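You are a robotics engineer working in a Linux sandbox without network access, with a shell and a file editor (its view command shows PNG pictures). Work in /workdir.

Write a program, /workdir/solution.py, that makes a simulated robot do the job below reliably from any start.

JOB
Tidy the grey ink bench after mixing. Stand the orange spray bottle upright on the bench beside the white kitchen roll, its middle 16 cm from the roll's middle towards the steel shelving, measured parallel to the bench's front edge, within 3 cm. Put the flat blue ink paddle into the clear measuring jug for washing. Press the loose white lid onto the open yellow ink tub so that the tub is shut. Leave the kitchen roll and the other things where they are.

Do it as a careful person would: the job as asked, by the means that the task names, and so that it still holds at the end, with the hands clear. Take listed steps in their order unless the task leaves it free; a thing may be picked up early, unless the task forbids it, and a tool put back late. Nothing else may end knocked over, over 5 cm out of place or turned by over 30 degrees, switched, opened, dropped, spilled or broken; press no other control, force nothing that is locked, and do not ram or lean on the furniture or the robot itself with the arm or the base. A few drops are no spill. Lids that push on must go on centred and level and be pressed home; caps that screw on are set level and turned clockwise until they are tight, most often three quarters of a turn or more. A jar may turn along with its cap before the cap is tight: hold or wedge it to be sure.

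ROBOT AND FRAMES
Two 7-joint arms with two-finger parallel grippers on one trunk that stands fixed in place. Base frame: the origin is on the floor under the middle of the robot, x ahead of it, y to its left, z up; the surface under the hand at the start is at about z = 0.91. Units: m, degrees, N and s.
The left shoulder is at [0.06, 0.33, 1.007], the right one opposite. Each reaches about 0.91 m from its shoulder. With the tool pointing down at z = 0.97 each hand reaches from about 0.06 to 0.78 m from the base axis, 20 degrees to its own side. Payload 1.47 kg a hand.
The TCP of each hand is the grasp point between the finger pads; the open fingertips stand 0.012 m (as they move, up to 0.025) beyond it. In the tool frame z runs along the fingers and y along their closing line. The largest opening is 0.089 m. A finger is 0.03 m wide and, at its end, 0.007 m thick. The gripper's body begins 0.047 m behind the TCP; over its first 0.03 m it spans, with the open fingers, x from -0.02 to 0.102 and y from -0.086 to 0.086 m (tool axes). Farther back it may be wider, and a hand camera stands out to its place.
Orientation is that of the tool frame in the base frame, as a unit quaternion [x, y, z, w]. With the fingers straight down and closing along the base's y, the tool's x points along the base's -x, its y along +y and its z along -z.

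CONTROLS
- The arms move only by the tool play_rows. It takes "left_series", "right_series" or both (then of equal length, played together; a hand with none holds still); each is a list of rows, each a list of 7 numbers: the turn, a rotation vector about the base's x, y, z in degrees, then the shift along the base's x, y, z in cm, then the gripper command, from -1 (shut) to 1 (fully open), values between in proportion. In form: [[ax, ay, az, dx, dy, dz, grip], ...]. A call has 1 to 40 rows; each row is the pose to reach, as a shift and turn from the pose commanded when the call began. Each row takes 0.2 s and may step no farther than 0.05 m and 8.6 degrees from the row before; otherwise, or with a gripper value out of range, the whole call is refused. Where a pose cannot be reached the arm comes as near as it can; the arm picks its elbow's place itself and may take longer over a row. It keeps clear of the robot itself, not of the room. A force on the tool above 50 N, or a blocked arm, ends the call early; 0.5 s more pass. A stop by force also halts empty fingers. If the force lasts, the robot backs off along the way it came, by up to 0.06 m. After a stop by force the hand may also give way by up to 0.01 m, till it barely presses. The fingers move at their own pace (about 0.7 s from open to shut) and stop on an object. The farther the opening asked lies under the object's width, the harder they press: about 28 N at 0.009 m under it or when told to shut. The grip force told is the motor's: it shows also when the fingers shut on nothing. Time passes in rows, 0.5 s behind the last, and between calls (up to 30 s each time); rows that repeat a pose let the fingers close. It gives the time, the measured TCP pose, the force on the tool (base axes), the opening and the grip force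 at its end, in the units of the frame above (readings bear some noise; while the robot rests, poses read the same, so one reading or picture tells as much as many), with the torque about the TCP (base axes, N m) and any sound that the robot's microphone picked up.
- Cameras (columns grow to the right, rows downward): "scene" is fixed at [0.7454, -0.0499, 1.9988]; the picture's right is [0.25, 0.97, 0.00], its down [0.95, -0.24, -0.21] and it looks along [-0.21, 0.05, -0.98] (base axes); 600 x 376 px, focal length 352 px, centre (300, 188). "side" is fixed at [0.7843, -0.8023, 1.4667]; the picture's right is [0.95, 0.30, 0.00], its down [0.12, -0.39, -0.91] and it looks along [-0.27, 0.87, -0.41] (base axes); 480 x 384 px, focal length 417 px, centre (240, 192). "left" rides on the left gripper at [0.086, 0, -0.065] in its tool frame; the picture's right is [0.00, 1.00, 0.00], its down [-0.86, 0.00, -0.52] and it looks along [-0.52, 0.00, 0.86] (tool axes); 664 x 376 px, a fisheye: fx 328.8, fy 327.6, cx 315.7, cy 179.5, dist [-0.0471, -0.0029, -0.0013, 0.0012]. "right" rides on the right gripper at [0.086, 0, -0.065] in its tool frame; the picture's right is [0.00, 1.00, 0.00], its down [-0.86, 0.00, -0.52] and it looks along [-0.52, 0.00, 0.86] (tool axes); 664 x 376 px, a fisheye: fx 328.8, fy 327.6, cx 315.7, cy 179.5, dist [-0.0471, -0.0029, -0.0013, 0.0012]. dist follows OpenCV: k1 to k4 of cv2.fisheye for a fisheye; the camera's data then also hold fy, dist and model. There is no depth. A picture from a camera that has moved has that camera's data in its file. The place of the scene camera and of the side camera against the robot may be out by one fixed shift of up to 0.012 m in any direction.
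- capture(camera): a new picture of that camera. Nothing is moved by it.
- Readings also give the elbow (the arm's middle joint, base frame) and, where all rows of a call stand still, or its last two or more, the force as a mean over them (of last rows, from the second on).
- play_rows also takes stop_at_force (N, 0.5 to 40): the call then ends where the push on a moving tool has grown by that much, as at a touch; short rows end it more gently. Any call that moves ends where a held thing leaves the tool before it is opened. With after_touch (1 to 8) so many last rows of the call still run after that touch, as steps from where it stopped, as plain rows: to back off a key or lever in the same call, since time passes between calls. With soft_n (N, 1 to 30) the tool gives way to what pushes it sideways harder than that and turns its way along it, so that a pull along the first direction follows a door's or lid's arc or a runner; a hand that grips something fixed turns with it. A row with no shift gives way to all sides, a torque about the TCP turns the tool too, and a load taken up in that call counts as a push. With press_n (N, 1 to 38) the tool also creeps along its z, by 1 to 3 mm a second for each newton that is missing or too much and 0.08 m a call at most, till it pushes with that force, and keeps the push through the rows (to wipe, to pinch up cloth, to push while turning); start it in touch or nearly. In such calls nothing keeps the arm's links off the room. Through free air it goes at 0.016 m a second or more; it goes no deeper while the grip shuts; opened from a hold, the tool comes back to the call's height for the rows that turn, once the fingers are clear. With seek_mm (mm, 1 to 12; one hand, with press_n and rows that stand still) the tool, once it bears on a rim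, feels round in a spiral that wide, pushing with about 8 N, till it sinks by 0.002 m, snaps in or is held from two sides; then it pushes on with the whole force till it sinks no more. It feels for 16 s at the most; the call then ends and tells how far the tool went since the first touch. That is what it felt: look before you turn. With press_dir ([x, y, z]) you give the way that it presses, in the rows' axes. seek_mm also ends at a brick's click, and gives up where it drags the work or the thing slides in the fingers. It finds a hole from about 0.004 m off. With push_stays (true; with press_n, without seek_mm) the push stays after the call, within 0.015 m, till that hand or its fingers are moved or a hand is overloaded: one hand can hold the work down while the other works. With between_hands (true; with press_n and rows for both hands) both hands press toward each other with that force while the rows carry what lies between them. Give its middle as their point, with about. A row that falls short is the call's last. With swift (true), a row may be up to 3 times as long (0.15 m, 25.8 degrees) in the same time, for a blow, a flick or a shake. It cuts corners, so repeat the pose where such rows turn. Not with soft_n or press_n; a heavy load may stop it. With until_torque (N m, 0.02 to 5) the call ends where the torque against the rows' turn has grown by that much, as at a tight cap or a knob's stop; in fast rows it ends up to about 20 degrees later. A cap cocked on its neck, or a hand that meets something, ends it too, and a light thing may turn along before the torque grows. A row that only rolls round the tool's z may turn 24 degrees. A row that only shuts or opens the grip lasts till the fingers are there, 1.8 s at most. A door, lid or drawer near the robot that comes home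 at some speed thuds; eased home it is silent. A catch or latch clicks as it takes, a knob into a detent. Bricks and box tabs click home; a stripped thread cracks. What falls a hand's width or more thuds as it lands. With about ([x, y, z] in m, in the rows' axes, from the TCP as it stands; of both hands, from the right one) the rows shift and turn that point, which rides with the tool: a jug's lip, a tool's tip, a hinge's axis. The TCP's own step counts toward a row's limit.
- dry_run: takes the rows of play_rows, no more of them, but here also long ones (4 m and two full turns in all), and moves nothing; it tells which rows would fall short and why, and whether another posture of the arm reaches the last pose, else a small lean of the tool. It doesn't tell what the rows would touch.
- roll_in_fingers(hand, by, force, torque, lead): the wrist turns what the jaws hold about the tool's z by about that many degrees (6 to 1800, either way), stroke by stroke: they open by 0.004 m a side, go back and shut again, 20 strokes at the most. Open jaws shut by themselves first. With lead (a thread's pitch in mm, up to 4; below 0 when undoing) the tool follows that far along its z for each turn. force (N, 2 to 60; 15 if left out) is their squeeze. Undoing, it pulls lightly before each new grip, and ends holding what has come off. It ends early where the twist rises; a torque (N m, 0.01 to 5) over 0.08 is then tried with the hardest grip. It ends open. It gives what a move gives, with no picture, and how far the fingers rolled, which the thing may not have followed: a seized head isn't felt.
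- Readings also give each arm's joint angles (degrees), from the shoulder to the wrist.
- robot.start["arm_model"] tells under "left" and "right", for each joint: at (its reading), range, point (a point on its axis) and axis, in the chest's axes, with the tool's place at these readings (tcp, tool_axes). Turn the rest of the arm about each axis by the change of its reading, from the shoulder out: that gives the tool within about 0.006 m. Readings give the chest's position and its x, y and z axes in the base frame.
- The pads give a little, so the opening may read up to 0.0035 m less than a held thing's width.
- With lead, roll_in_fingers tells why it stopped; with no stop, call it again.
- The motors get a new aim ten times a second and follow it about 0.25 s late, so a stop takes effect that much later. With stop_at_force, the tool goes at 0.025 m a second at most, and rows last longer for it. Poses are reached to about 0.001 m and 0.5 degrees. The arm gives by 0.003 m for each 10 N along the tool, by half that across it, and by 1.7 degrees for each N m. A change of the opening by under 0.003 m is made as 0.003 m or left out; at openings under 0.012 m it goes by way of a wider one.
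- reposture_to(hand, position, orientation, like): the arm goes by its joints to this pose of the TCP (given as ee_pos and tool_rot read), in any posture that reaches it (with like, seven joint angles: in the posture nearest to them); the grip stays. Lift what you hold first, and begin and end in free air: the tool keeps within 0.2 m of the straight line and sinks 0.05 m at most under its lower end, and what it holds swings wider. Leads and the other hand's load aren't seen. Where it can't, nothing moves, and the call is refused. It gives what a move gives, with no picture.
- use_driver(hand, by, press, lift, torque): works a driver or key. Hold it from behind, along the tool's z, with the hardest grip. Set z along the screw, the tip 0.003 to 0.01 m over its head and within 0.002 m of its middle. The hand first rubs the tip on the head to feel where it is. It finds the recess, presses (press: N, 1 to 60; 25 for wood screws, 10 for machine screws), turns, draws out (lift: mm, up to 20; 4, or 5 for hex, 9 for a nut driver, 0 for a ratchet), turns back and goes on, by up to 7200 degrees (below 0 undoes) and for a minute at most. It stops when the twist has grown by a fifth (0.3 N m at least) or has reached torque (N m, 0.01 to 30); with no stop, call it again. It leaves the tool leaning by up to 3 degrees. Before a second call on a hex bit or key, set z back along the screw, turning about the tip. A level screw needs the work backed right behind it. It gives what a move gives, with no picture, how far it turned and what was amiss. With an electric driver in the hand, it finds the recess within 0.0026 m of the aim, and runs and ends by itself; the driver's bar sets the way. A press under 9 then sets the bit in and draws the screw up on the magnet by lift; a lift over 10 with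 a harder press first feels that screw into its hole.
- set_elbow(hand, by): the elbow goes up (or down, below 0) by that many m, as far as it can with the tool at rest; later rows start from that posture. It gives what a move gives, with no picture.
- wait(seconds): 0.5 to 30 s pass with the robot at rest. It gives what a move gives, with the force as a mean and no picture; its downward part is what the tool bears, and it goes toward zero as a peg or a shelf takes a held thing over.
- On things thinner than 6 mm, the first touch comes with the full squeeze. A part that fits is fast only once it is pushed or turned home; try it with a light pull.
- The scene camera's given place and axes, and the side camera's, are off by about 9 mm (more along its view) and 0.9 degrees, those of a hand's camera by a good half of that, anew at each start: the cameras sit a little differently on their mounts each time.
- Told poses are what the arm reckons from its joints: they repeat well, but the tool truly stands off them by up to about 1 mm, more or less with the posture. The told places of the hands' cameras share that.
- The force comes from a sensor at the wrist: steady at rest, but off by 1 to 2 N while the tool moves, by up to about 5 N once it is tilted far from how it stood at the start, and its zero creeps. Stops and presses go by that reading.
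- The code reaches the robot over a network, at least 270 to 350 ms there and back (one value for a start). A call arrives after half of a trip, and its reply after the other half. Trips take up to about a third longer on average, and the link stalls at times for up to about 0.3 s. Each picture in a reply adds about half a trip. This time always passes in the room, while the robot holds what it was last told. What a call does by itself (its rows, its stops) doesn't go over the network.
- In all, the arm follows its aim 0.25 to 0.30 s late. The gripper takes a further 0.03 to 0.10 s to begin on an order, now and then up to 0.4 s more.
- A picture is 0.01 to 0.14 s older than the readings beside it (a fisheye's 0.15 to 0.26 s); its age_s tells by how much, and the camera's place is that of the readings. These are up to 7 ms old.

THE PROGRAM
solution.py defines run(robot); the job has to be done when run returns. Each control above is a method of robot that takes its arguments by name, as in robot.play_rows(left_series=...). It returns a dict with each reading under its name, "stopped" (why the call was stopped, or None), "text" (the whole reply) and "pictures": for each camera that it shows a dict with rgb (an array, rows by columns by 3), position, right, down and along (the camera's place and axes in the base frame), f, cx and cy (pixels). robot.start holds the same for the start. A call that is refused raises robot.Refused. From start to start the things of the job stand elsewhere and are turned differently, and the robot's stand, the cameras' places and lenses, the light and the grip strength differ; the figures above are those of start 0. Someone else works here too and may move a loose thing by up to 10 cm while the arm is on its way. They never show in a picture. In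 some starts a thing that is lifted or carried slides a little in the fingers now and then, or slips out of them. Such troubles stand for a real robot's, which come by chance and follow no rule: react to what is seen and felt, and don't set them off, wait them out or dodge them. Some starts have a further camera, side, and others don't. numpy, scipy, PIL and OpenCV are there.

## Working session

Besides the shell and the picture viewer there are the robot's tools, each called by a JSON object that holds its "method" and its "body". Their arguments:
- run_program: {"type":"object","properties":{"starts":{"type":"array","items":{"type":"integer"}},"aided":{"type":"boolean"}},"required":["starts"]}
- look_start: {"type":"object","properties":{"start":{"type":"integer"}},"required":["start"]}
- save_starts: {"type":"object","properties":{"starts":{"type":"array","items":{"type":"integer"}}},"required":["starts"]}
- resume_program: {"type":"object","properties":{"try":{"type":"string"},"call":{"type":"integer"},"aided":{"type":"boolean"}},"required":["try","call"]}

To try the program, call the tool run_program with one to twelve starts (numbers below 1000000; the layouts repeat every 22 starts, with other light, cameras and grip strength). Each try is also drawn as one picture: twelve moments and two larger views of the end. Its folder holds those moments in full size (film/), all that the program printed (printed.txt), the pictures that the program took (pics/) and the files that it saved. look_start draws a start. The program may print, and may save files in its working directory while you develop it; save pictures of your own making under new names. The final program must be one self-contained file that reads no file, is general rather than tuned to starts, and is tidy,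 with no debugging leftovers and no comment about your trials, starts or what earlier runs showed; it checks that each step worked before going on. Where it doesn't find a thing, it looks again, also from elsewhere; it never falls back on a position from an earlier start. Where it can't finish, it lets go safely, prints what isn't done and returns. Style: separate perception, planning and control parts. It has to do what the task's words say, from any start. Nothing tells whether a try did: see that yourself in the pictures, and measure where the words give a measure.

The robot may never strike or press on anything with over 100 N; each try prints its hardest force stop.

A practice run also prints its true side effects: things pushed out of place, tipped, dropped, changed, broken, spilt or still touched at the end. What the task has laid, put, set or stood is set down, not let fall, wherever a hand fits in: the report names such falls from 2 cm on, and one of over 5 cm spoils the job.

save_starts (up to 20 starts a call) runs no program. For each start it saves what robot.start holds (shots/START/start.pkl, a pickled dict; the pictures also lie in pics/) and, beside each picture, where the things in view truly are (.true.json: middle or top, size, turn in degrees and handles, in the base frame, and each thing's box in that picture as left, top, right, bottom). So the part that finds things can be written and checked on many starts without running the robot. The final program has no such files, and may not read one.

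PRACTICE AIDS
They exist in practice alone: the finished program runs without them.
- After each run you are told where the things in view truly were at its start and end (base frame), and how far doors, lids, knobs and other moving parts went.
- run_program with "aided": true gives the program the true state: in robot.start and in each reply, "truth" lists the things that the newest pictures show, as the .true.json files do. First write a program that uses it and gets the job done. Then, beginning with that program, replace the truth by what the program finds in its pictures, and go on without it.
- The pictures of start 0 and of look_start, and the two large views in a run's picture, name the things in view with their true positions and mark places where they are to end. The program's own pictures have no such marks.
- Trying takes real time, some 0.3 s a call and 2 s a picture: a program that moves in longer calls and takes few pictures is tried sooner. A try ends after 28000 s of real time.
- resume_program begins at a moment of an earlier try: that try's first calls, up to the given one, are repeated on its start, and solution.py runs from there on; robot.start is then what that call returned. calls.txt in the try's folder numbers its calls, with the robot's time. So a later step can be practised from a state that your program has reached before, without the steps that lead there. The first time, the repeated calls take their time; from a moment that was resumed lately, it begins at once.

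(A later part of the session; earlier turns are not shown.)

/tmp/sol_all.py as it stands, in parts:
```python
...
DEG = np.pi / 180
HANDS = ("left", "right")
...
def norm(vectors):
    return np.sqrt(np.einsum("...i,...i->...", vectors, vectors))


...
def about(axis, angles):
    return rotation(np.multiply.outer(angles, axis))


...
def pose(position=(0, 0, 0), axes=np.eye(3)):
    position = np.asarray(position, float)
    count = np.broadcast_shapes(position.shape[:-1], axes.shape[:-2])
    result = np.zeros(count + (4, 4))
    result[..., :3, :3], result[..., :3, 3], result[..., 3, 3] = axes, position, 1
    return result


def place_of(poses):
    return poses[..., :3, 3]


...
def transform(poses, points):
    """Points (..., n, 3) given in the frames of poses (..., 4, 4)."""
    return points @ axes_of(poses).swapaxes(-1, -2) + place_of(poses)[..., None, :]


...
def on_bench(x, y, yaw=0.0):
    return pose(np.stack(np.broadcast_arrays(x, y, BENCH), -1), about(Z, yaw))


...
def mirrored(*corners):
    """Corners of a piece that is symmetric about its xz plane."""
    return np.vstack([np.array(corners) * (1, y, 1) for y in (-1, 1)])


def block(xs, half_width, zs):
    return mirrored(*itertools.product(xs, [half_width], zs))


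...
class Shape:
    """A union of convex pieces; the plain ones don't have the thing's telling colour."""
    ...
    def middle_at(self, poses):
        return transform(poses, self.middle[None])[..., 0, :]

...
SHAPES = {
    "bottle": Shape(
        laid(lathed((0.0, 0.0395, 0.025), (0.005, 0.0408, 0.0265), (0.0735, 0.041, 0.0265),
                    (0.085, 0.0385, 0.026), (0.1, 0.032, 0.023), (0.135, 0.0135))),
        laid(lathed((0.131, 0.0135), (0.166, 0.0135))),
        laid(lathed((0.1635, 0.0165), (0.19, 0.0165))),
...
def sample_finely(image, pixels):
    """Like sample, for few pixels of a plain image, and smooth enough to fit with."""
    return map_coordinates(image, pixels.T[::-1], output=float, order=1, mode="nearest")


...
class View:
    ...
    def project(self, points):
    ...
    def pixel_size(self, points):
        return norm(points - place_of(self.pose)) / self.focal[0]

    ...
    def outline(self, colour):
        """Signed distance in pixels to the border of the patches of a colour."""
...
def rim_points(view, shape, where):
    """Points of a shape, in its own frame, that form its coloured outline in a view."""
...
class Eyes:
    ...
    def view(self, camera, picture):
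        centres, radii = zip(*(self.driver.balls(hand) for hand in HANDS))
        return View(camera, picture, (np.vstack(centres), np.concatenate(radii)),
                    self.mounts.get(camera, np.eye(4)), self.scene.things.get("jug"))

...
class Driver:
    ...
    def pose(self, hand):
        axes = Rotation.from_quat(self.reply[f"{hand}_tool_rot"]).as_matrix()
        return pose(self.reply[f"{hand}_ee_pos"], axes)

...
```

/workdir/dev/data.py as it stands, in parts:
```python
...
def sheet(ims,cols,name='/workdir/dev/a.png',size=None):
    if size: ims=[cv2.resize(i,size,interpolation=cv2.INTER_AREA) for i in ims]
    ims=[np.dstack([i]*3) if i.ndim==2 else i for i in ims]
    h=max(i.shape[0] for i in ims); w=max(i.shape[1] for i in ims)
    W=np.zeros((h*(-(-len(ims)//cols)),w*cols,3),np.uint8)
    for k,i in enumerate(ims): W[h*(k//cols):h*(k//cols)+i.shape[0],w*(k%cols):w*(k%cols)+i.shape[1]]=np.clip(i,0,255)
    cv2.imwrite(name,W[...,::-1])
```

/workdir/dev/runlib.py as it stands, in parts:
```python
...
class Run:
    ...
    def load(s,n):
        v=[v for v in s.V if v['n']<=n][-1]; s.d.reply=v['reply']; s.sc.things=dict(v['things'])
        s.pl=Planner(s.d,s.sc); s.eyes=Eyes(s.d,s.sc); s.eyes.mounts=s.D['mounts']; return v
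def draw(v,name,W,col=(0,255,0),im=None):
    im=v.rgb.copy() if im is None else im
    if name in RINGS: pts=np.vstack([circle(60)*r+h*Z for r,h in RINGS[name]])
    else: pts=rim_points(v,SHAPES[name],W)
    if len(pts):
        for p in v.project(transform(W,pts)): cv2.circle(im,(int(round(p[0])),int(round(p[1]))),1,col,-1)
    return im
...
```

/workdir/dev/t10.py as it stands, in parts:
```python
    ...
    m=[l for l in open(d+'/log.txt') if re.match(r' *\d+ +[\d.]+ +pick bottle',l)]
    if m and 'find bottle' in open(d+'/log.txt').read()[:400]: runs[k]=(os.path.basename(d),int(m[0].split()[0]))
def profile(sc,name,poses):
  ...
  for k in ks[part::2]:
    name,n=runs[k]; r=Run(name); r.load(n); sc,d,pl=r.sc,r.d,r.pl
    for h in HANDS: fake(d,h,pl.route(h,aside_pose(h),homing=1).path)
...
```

```bash
cd /workdir/dev; sed -i "s/'find bottle' in/'find -> bottle' in/" t10.py; export OMP_NUM_THREADS=1; python t10.py 0 > /tmp/a0 2>&1 & python t10.py 1 > /tmp/a1 2>&1; wait; cat /tmp/a0 /tmp/a1
```

```text
Traceback (most recent call last):
  File "/workdir/dev/t10.py", line 17, in <module>
    tr=Transfers(pl); t=time.time(); W=sc.things['bottle']
                                       ~~~~~~~~~^^^^^^^^^^
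KeyError: 'bottle'
Traceback (most recent call last):
  File "/workdir/dev/t10.py", line 17, in <module>
    tr=Transfers(pl); t=time.time(); W=sc.things['bottle']
                                       ~~~~~~~~~^^^^^^^^^^
KeyError: 'bottle'
```

```bash
cd /workdir/dev; sed -i "s/r=Run(name); r.load(n); sc,d,pl/r=Run(name); r.load(n); r.sc.things=dict([v for v in r.V if v['n']>n][0]['things']); sc,d,pl/" t10.py; export OMP_NUM_THREADS=1; python t10.py 0 > /tmp/a0 2>&1 & python t10.py 1 > /tmp/a1 2>&1; wait; cat /tmp/a0 /tmp/a1
```

```text
0 029_start44 (0.72 -0.02 0.94) yaw15 el-5 right c25.3 w24.0 x0.085 z0.000 tilt35 cam+1 lift [-0.012  0.     0.045] -> (0.44 0.27 0.94) yaw83 el-5 t13
    room  -4   8  15  14   6  -5 -19 -36 -36 -36 -36 -36  -7  -7  -7  -7   2  30  34  23  31  53  61  64
    high  -7  38  43  48  52  57  62  67  72  76  80  84  87  89  91  90  89  86  79  70  61  53  45  38
2 029_start46 (0.66 0.22 0.94) yaw2 el-5 left c29.0 w26.3 x0.085 z0.000 tilt15 cam+1 lift [-0.012  0.     0.045] -> (0.31 0.54 0.94) yaw-37 el-5 t12
    room   7  -5  -2  -3  -1  -5   1  12  17  30  41  51  43  35  30  32  37  33   9  13   8   8  15  23
    high  -7  38  65  92 117 137 154 165 171 171 164 154 139 122 104  87  72  60  48  39  34  33  35  38
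4 029_start48 (0.64 0.06 0.94) yaw-5 el33 left c36.4 w21.7 x0.073 z-0.002 tilt-15 cam+1 lift [-0.012  0.     0.105] -> (0.71 0.35 0.94) yaw-111 el-5 t15
    room -20 -22  -0  17  18  17  32  44  47  49  50  51  53  55  53  56  57  58  56  46  37  40  39  30
    high   2 107 114 122 129 134 136 135 132 126 118 108  97  85  72  62  54  48  45  45  46  44  42  38
6 031_start50 (0.66 0.13 0.94) yaw1 el-5 left c25.0 w23.9 x0.085 z0.000 tilt20 cam+1 lift [-0.012  0.     0.045] -> (0.34 0.56 0.94) yaw-53 el-5 t13
    room   7  -5  -0  -0   1  -3   2  14  24  36  42  41  25  18  17  33  21   7   9  25  46  40  47  40
    high  -7  38  46  54  63  72  80  85  87  87  86  83  79  75  71  67  63  59  56  53  49  46  42  38
8 031_start52 (0.66 0.14 0.94) yaw1 el-5 left c25.8 w23.1 x0.085 z0.000 tilt20 cam+1 lift [-0.012  0.     0.045] -> (0.54 -0.02 0.94) yaw-59 el-5 t14
    room   7  -5  -2  -0   1   0  -3 -17 -51 -51 -47 -29   8  29  46  58  70  66  60  59  58  57  47  37
    high  -7  38  64  87 107 125 140 151 157 159 155 148 138 125 111  98  85  74  65  58  53  48  42  38
10 031_start54 (0.71 -0.03 0.94) yaw-9 el-5 right c51.2 w37.9 x0.085 z-0.005 tilt40 cam+1 lift [-0.012  0.     0.135] -> (0.48 0.23 0.94) yaw95 el-5 t10
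    room  -2  -3 -11 -20 -29 -36 -36 -36 -32 -18  -5  -5  -7  -7  -7  -7   3  15  21  26  33  33  36  41
    high  -7 128 149 170 187 199 204 200 189 172 150 127 103  80  60  44  32  22  16  15  18  24  31  38
12 027_start12 (0.71 0.15 0.94) yaw1 el-5 left c25.7 w23.7 x0.085 z0.000 tilt20 cam+1 lift [-0.012  0.     0.045] -> (0.41 0.53 0.94) yaw-64 el-5 t14
    room   7  -5  -0   0   4   4  15  23  29  38  50  59  62  52  49  31  25  26  31  18   6  11  28  16
    high  -7  38  49  57  62  66  69  72  74  76  76  76  76  75  63  52  42  35  31  29  30  32  35  38
14 028_start14 drag
16 031_start60 (0.76 0.12 0.94) yaw2 el-5 left c26.0 w21.2 x0.085 z0.000 tilt35 cam+1 lift [-0.012  0.     0.045] -> (0.57 0.37 0.94) yaw-25 el-5 t11
    room   8  -4  -2   1   8  24  30  39  50  64  53  58  67  57  68  64  52  50  45  41  36  33  30  27
    high  -7  38  53  68  83  96 107 115 119 120 117 111 102  93  82  72  62  53  46  41  38  37  37  38
18 028_start18 (0.76 0.11 0.94) yaw1 el-5 left c29.8 w51.8 x0.085 z0.000 tilt35 cam+1 lift [-0.012  0.     0.045] -> (0.51 0.32 0.94) yaw86 el-5 t15
    room   8  -4  -6 -12 -22 -33 -36 -27 -26 -17  -7  -7  -7  -7  -7  -7   9   7   5   6  12  20  28  36
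    high  -7  38  53  68  83  97 108 116 116 112 106  97  87  78  67  55  46  40  37  35  36  37  38  38
20 029_start20 (0.71 0.11 0.94) yaw1 el-5 left c23.1 w20.6 x0.085 z0.003 tilt25 cam+1 lift [-0.012  0.     0.045] -> (0.52 0.35 0.94) yaw-20 el-5 t14
    room   7  -5  -1  -1   3   5  13  19  24  31  39  50  63  68  63  58  56  55  55  57  58  59  53  58
    high  -7  38  51  64  77  87  95 100 102 101  97  91  82  73  64  55  48  42  38  35  34  35  36  38
1 029_start45 (0.76 0.14 0.94) yaw1 el-5 left c27.5 w24.4 x0.085 z0.000 tilt30 cam+1 lift [-0.012  0.     0.045] -> (0.50 0.07 0.94) yaw-40 el-5 t12
    room   8  -4  -6  -9 -14 -21 -32 -36 -36 -36 -36 -26  -5   3  12  30  46  54  34  28  22  18  18  19
    high  -7  38  61  83 103 119 132 140 143 141 134 123 110  94  79  65  53  43  37  35  34  35  36  38
3 029_start47 (0.71 0.13 0.94) yaw1 el-5 left c24.1 w21.6 x0.085 z0.000 tilt25 cam+1 lift [-0.012  0.     0.045] -> (0.47 0.41 0.94) yaw-33 el-5 t13
    room   7  -5  -3   0  -2   8  26  32  41  53  65  69  65  64  56  44  38  38  28  29  32  42  35  47
    high  -7  38  55  73  90 105 116 124 128 128 124 116 106  95  83  71  61  52  45  40  37  37  37  38
5 029_start49 (0.66 0.17 0.94) yaw1 el-5 left c27.2 w24.8 x0.085 z0.000 tilt15 cam+1 lift [-0.012  0.     0.045] -> (0.36 0.59 0.94) yaw-68 el-5 t14
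    room   6  -6  -2   0  -2   5  23  31  46  54  56  45  36  26  13  19   2  -0  -0  -0  16  17  10   9
    high  -7  38  53  68  84  99 112 123 127 125 119 109  98  85  73  62  53  46  42  39  38  37  37  38
7 031_start51 (0.66 0.03 0.94) yaw1 el-5 right c24.8 w22.1 x0.085 z0.000 tilt25 cam+1 lift [-0.012  0.     0.045] -> (0.57 -0.25 0.94) yaw45 el-5 t13
    room   7  -5  -2   1   4   6   8   9   8  18  28  33  32  34  31  28  30  36  38  37  42  36  29  32
    high  -7  38  56  72  87 101 114 125 135 141 145 146 145 141 135 127 117 107  96  85  74  63  51  38
9 031_start53 (0.76 0.08 0.94) yaw1 el-5 left c36.8 w31.7 x0.085 z0.000 tilt35 cam+1 lift [-0.012  0.     0.045] -> (0.59 0.26 0.94) yaw-19 el-5 t10
    room   8  -4  -2  -2  -4  -1  -4  -1   2  15  19  31  42  52  53  55  54  54  48  40  30  20  11   3
    high  -7  38  49  61  74  87  99 111 121 129 134 137 138 136 132 125 116 106  94  82  70  58  47  38
11 031_start55 (0.71 0.08 0.94) yaw2 el-5 left c24.0 w21.1 x0.085 z0.003 tilt25 cam+1 lift [-0.012  0.     0.045] -> (0.48 0.31 0.94) yaw-9 el-5 t13
    room   7  -5  -5  -6   3  19  33  38  45  53  62  69  67  62  57  50  36  27  21  20  26  36  47  60
    high  -7  38  55  72  88 102 113 119 121 117 110  99  86  71  57  44  34  26  22  21  22  26  32  38
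13 027_start13 (0.71 0.10 0.94) yaw1 el-5 left c25.7 w23.3 x0.085 z0.000 tilt25 cam+1 lift [-0.012  0.     0.045] -> (0.71 0.22 0.94) yaw106 el-5 t12
    room   7  -5  -0  -0   3   2  10  13  24  29  33  40  50  54  57  56  53  51  37  34  34  34  32  30
    high  -7  38  50  62  75  88 100 107 109 108 105  99  92  84  76  68  62  57  53  49  47  44  41  38
15 027_start15 (0.71 0.18 0.94) yaw1 el-5 left c24.6 w22.8 x0.085 z0.000 tilt20 cam+1 lift [-0.012  0.     0.045] -> (0.45 0.44 0.94) yaw-28 el-5 t12
    room   6  -5  -1  -0   4   3   8  14  28  39  55  54  61  70  60  53  50  52  55  56  42  31  22  20
    high  -7  38  47  56  65  71  77  79  80  78  75  70  64  58  53  48  43  39  35  33  33  34  36  38
17 028_start17 (0.66 0.14 0.94) yaw1 el-5 left c22.8 w21.5 x0.085 z0.000 tilt20 cam+1 lift [-0.012  0.     0.045] -> (0.47 0.43 0.94) yaw-53 el-5 t14
    room   7  -5   1   3   3   5   7  18  33  44  59  62  57  62  48  40  38  39  44  49  50  40  31  24
    high  -7  38  40  42  45  48  50  52  54  56  57  58  59  60  60  60  59  58  56  53  49  45  42  38
19 028_start19 (0.72 0.24 0.94) yaw20 el-5 left c28.5 w22.7 x0.085 z-0.003 tilt30 cam-1 lift [-0.012  0.     0.045] -> (0.53 -0.18 0.94) yaw-12 el-5 t13
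    room   0  12  23  36  52  55  29  -4 -33 -34 -11  18  39  56  64  64  79  89  96  98  98  96  93  89
    high  -7  38  58  73  85  95 103 107 108 105 100  91  81  71  60  51  43  38  35  35  36  39  40  38
21 031_start43 (0.66 0.22 0.94) yaw1 el-5 left c24.8 w23.2 x0.085 z0.000 tilt10 cam+1 lift [-0.012  0.     0.045] -> (0.79 0.31 0.94) yaw161 el-5 t15
    room   7  -5  -4  -3  -3  -1   2   5  10  16  23  31  39  42  41  39  37  35  33  31  37  40  37  42
    high  -7  38  41  44  47  49  50  51  51  50  49  48  46  44  42  40  39  38  38  38  38  39  38  38
```

```bash
cd /workdir/dev; cat > t11.py <<'EOF'
from far2 import *
bad=0;tot=0
for f in sorted(glob.glob('/workdir/runs/0[2-9]*_start*/dev.pkl')+glob.glob('/workdir/runs/01[45]*_start*/dev.pkl')):
    D=pickle.load(open(f,'rb')); seen=[]; miss=0; N=0
    for v in D['views']:
        if 'brush' in v['things'] and 'brush' in v['truth']:
            W=v['things']['brush']; y=np.arctan2(W[1,0],W[0,0])/DEG; e=round((y-v['truth']['brush'][1]+180)%360-180)
            if e not in seen: seen.append(e)
        if v['things']: N+=1; miss+='brush' not in v['things']
    print(os.path.basename(os.path.dirname(f))[:3]+'/'+f.split('start')[1].split('/')[0],seen,'miss %d/%d'%(miss,N) if miss else '',end='; ')
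r=Run('031_start50'); ims=[]
for v in r.V:
    if 54<v['n']<=60 and v['camera'] in HANDS:
        w=r.view(v); r.load(62); W=r.sc.things['brush']; im=draw(w,'brush',W); c=w.project(SHAPES['brush'].middle_at(W)).astype(int)
        for i in (w.rgb,im): ims.append(cv2.resize(cv2.getRectSubPix(i,(260,220),(float(c[0]),float(c[1]))),None,fx=3,fy=3,interpolation=cv2.INTER_CUBIC))
sheet(ims,2)
EOF
python t11.py; python - <<'EOF'
import json,glob
d=json.load(open(glob.glob('/workdir/shots/6/pics/*scene.true.json')[0]))
T=d if isinstance(d,list) else d.get('things',d)
for t in T:
    if 'brush' in str(t): print(t)
EOF
```

```text
014/0 [-3] ; 014/1 [-2] ; 014/2 [-3] ; 014/3 [-3] ; 015/10 [-3] ; 015/11 [-3] ; 015/4 [-1] ; 015/5 [-3] ; 015/6 [-3] ; 015/7 [-2] ; 015/8 [-2] ; 015/9 [-3, -45, 1, -2] ; 022/11 [-3] ; 022/16 [-3] ; 022/4 [-1] ; 022/9 [-3] ; 027/12 [-3] ; 027/13 [-3] ; 027/14 [-3] ; 027/15 [-3] ; 028/14 [-3] ; 028/17 [-2] ; 028/18 [-3, -6] ; 028/19 [-2] ; 029/20 [-3] ; 029/21 [-3] ; 029/44 [-3] ; 029/45 [-3] ; 029/46 [-3] ; 029/47 [-3] ; 029/48 [-1] ; 029/49 [-3] ; 031/43 [-3] ; 031/50 [-2, -93, -3] ; 031/51 [-2] ; 031/52 [-2] ; 031/53 [-2] ; 031/54 [-3] ; 031/55 [-3] ; 031/60 [-3] ; 
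```

View /workdir/dev/a.png

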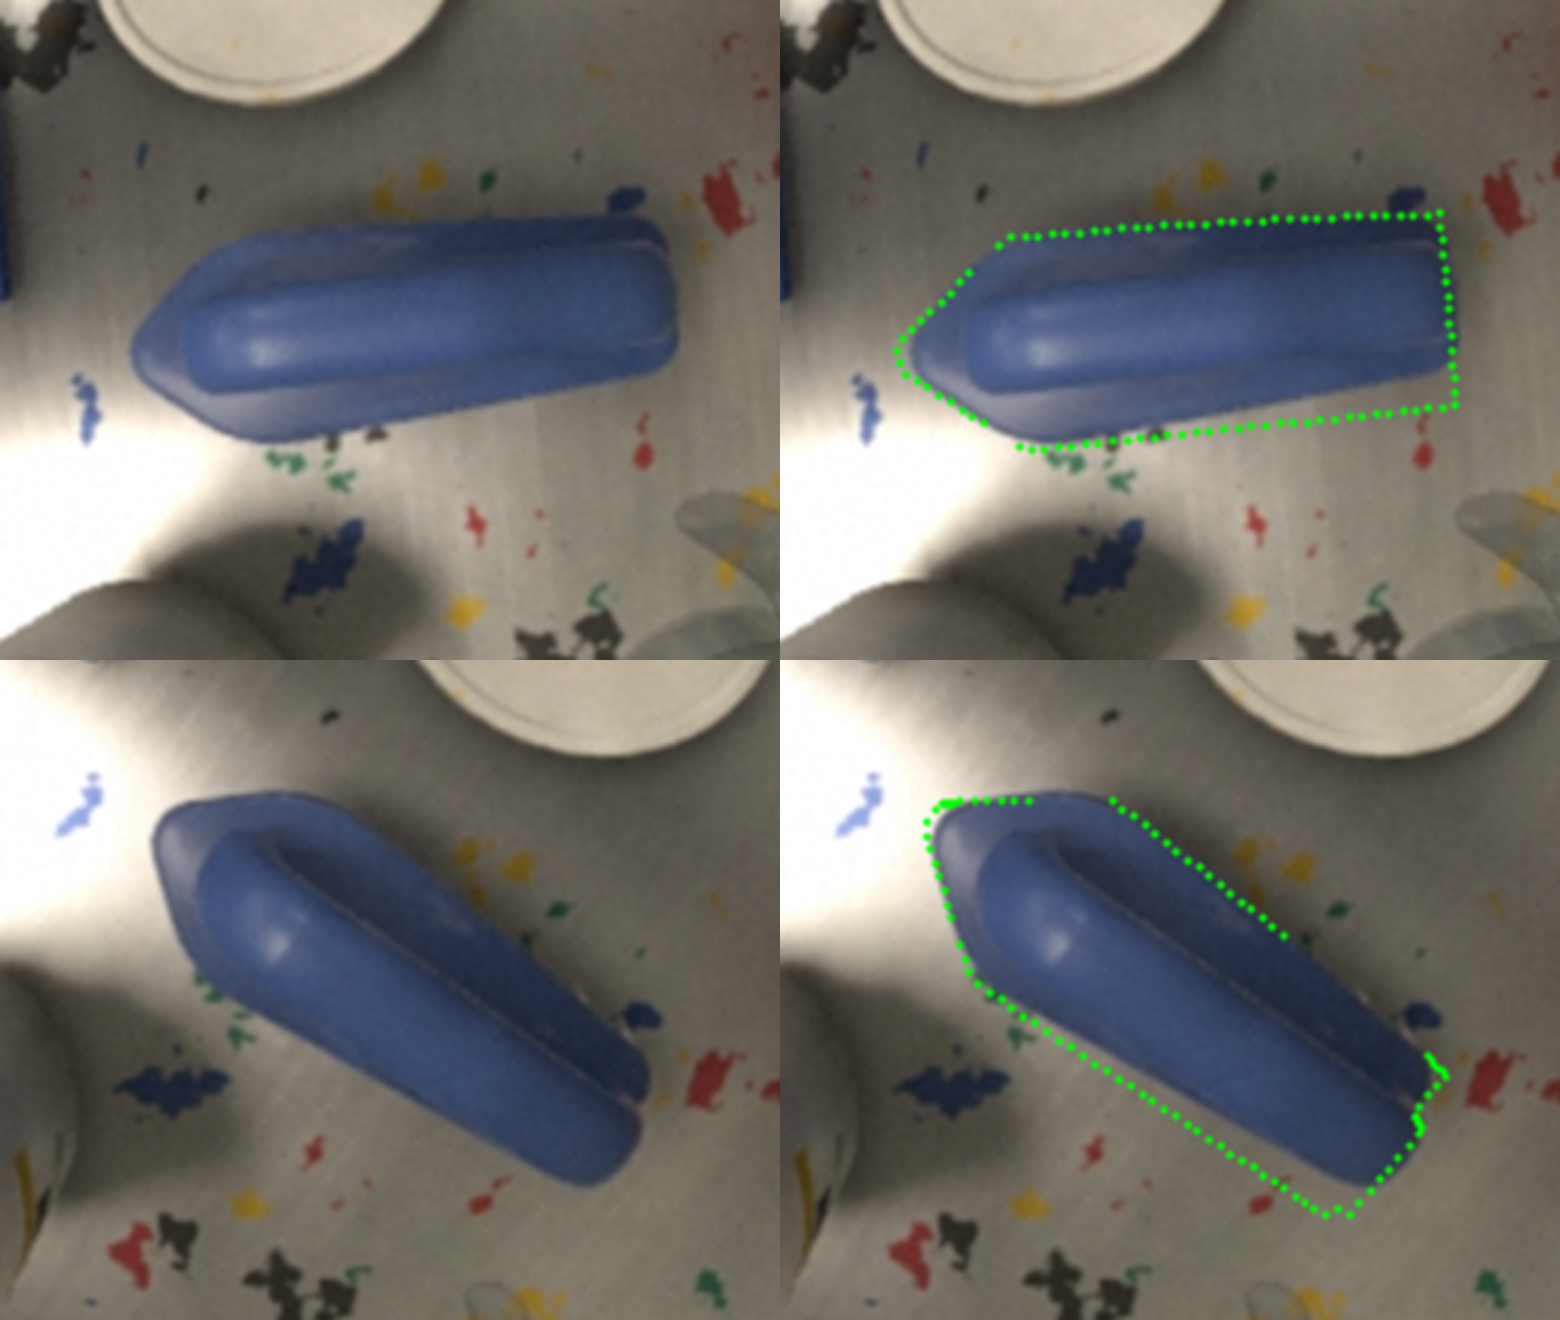

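```bash
cd /workdir/dev; cat > t12.py <<'EOF'
from far2 import *
items=[]
for name in('031_start50','015_start9','031_start51','031_start52','029_start47','029_start20','028_start19','029_start48','031_start54','031_start55'):
    r=Run(name); c=[]
    for v in r.V:
        if v['camera'] not in HANDS or 'brush' not in v['truth'] or v['n']==0: continue
        cen,yaw,tilt,age=v['truth']['brush']
        if v['n']-age>1: continue
        W=on_bench(cen[0],cen[1],yaw*DEG); dist=norm(np.array(v['picture']['position'])-cen)
        if dist<0.5: c.append((dist,v,W))
    c.sort(key=lambda x:x[0]); k=0
    for dist,v,W in c[:16]:
        w=r.view(v); rim=rim_points(w,SHAPES['brush'],W)
        if len(rim)<70: continue
        m=sample_finely(w.outline('blue'),w.project(transform(W,rim)))*w.pixel_size(place_of(W))
        if np.mean(np.abs(m)<0.006)>0.75: items.append((w,W)); k+=1
        if k>=5: break
print(len(items), cen)
def shape(p):
    return Shape(mirrored(*[(x,y,z) for x,y in((p[0],p[1]),(p[2],p[3]),(p[4],p[5]),(p[6],p[7]),(p[8],p[9])) for z in(p[10],p[11])]),
                 mirrored((p[12],p[13],.038),(p[14],p[13],p[15]),(p[16],p[17],p[18]),(p[19],p[17],p[18]),(p[20],p[13],p[21]),(p[22],p[13],.038)),
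                 plain=(block((-0.072, 0.055), 0.02, (0.0, 0.02)),))
p0=np.array([-.078,.014,-.072,.021,.036,.031,.052,.027,.078,.005,.018,.036, -.076,.015,-.068,.074,-.055,.009,.084,.036,.05,.072,.064])
def cost(p,full=False):
    S_=shape(p); out=[]
    for w,W in items:
        rim=rim_points(w,S_,W); m=sample_finely(w.outline('blue'),w.project(transform(W,rim)))*w.pixel_size(place_of(W)); out.append(m)
    m=np.concatenate(out)
    return np.mean(np.log1p((m/.0015)**2))+((p-p0)**2).sum()*20 if not full else np.mean(np.abs(m)<.0022)
p=p0.copy(); c=cost(p); print(c,cost(p,True))
for step in(.003,.002,.001,.001,.0005):
    for i in range(len(p)):
        for s in(1,-1):
            while True:
                q=p.copy(); q[i]+=s*step; c2=cost(q)
                if c2<c-1e-4: p,c=q,c2
                else: break
    print(step,c,cost(p,True),p.round(4).tolist(),flush=True)
ims=[]; SHAPES['brush']=shape(p)
for w,W in items[::max(1,len(items)//12)][:12]:
    im=draw(w,'brush',W); c=w.project(SHAPES['brush'].middle_at(W)); ims.append(cv2.resize(cv2.getRectSubPix(im,(240,200),(float(c[0]),float(c[1]))),None,fx=1.6,fy=1.6,interpolation=cv2.INTER_CUBIC))
sheet(ims,4)
EOF
time python t12.py
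```

```text
3 [0.659 0.049 0.952]
0.6714468275061071 0.7665369649805448
0.003 0.2428251948009301 0.979253112033195 [-0.081, 0.014, -0.072, 0.024, 0.039, 0.031, 0.055, 0.027, 0.081, 0.005, 0.027, 0.036, -0.067, 0.012, -0.068, 0.071, -0.052, 0.009, 0.084, 0.033, 0.05, 0.072, 0.067]
0.002 0.1971804768546269 0.9918367346938776 [-0.081, 0.014, -0.07, 0.024, 0.039, 0.031, 0.055, 0.027, 0.081, 0.005, 0.027, 0.034, -0.069, 0.012, -0.07, 0.071, -0.05, 0.009, 0.084, 0.033, 0.05, 0.072, 0.067]
0.001 0.1714718986603702 0.9958333333333333 [-0.081, 0.015, -0.069, 0.024, 0.041, 0.031, 0.057, 0.027, 0.081, 0.005, 0.028, 0.035, -0.069, 0.011, -0.07, 0.071, -0.051, 0.009, 0.084, 0.036, 0.05, 0.072, 0.067]
0.001 0.15741758643595682 0.9957983193277311 [-0.08, 0.017, -0.069, 0.024, 0.041, 0.031, 0.057, 0.027, 0.081, 0.005, 0.028, 0.035, -0.069, 0.011, -0.07, 0.071, -0.051, 0.009, 0.084, 0.036, 0.05, 0.072, 0.067]
0.0005 0.13982560179372439 0.9958333333333333 [-0.08, 0.017, -0.069, 0.024, 0.041, 0.031, 0.0565, 0.027, 0.081, 0.005, 0.028, 0.035, -0.0685, 0.011, -0.07, 0.071, -0.051, 0.0095, 0.0835, 0.0365, 0.05, 0.072, 0.067]
real	0m6.148s
user	0m5.555s
sys	0m0.602s
```

View /workdir/dev/a.png

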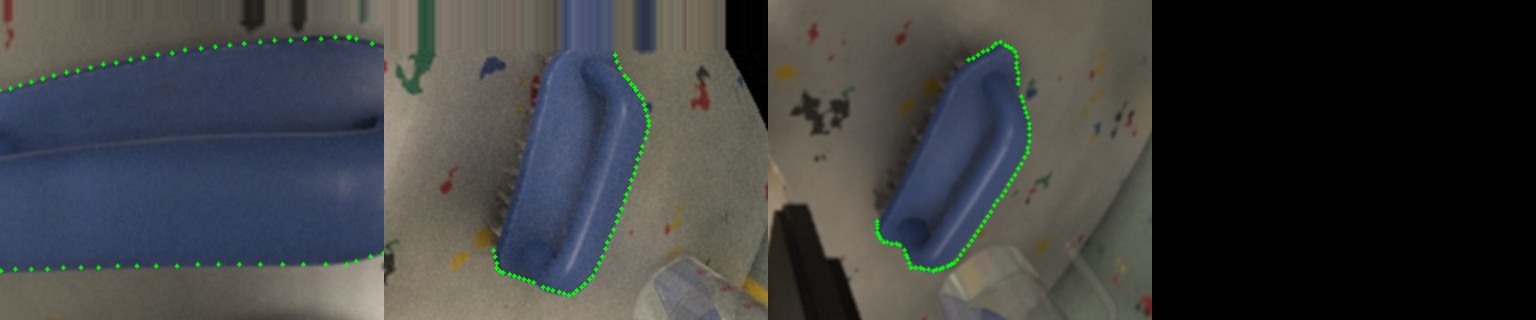

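```bash
cd /workdir/dev; python - <<'EOF'
s=open('t12.py').read()
s=s.replace("W=on_bench(cen[0],cen[1],yaw*DEG);","W=on_bench(cen[0],cen[1],(yaw-2)*DEG);").replace("if dist<0.5:","if dist<0.6:").replace("c[:16]","c[:30]").replace("len(rim)<70","len(rim)<60").replace("np.abs(m)<0.006)>0.75","np.abs(m)<0.008)>0.75")
s=s.replace(".072,.064])",".072,.064,0,0])").replace("    for w,W in items:\n        rim","    for w,W in items:\n        W=W@pose((0,p[23],0),about(Z,p[24]*10))\n        rim").replace("    im=draw","    W=W@pose((0,p[23],0),about(Z,p[24]*10)); im=draw")
open('t12.py','w').write(s)
EOF
time python t12.py
```

```text
35 [0.659 0.049 0.952]
0.7920448596726245 0.7235067437379576
0.003 0.5084836653934798 0.8733841564468015 [-0.081, 0.014, -0.072, 0.021, 0.036, 0.031, 0.052, 0.027, 0.078, 0.005, 0.021, 0.036, -0.073, 0.012, -0.068, 0.074, -0.052, 0.009, 0.084, 0.027, 0.05, 0.072, 0.064, 0.0, 0.003]
0.002 0.40172321364060787 0.918476445038423 [-0.081, 0.014, -0.074, 0.023, 0.04, 0.031, 0.054, 0.027, 0.08, 0.005, 0.025, 0.034, -0.073, 0.012, -0.066, 0.074, -0.048, 0.009, 0.084, 0.031, 0.05, 0.072, 0.064, 0.0, 0.003]
0.001 0.38499786180375983 0.9410569105691057 [-0.081, 0.014, -0.072, 0.023, 0.04, 0.031, 0.054, 0.027, 0.08, 0.006, 0.025, 0.034, -0.073, 0.012, -0.067, 0.073, -0.049, 0.009, 0.083, 0.031, 0.051, 0.072, 0.064, 0.0, 0.003]
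0.001 0.368648334276181 0.9482583699695637 [-0.081, 0.014, -0.072, 0.023, 0.039, 0.031, 0.054, 0.027, 0.08, 0.006, 0.025, 0.034, -0.074, 0.011, -0.068, 0.073, -0.052, 0.009, 0.083, 0.033, 0.051, 0.072, 0.064, 0.0, 0.003]
0.0005 0.3470045205253563 0.946693657219973 [-0.081, 0.014, -0.072, 0.023, 0.039, 0.031, 0.054, 0.027, 0.0795, 0.006, 0.025, 0.034, -0.074, 0.011, -0.068, 0.073, -0.052, 0.0095, 0.0825, 0.033, 0.051, 0.072, 0.064, 0.0005, 0.003]
real	0m18.662s
user	0m17.660s
sys	0m0.975s
```

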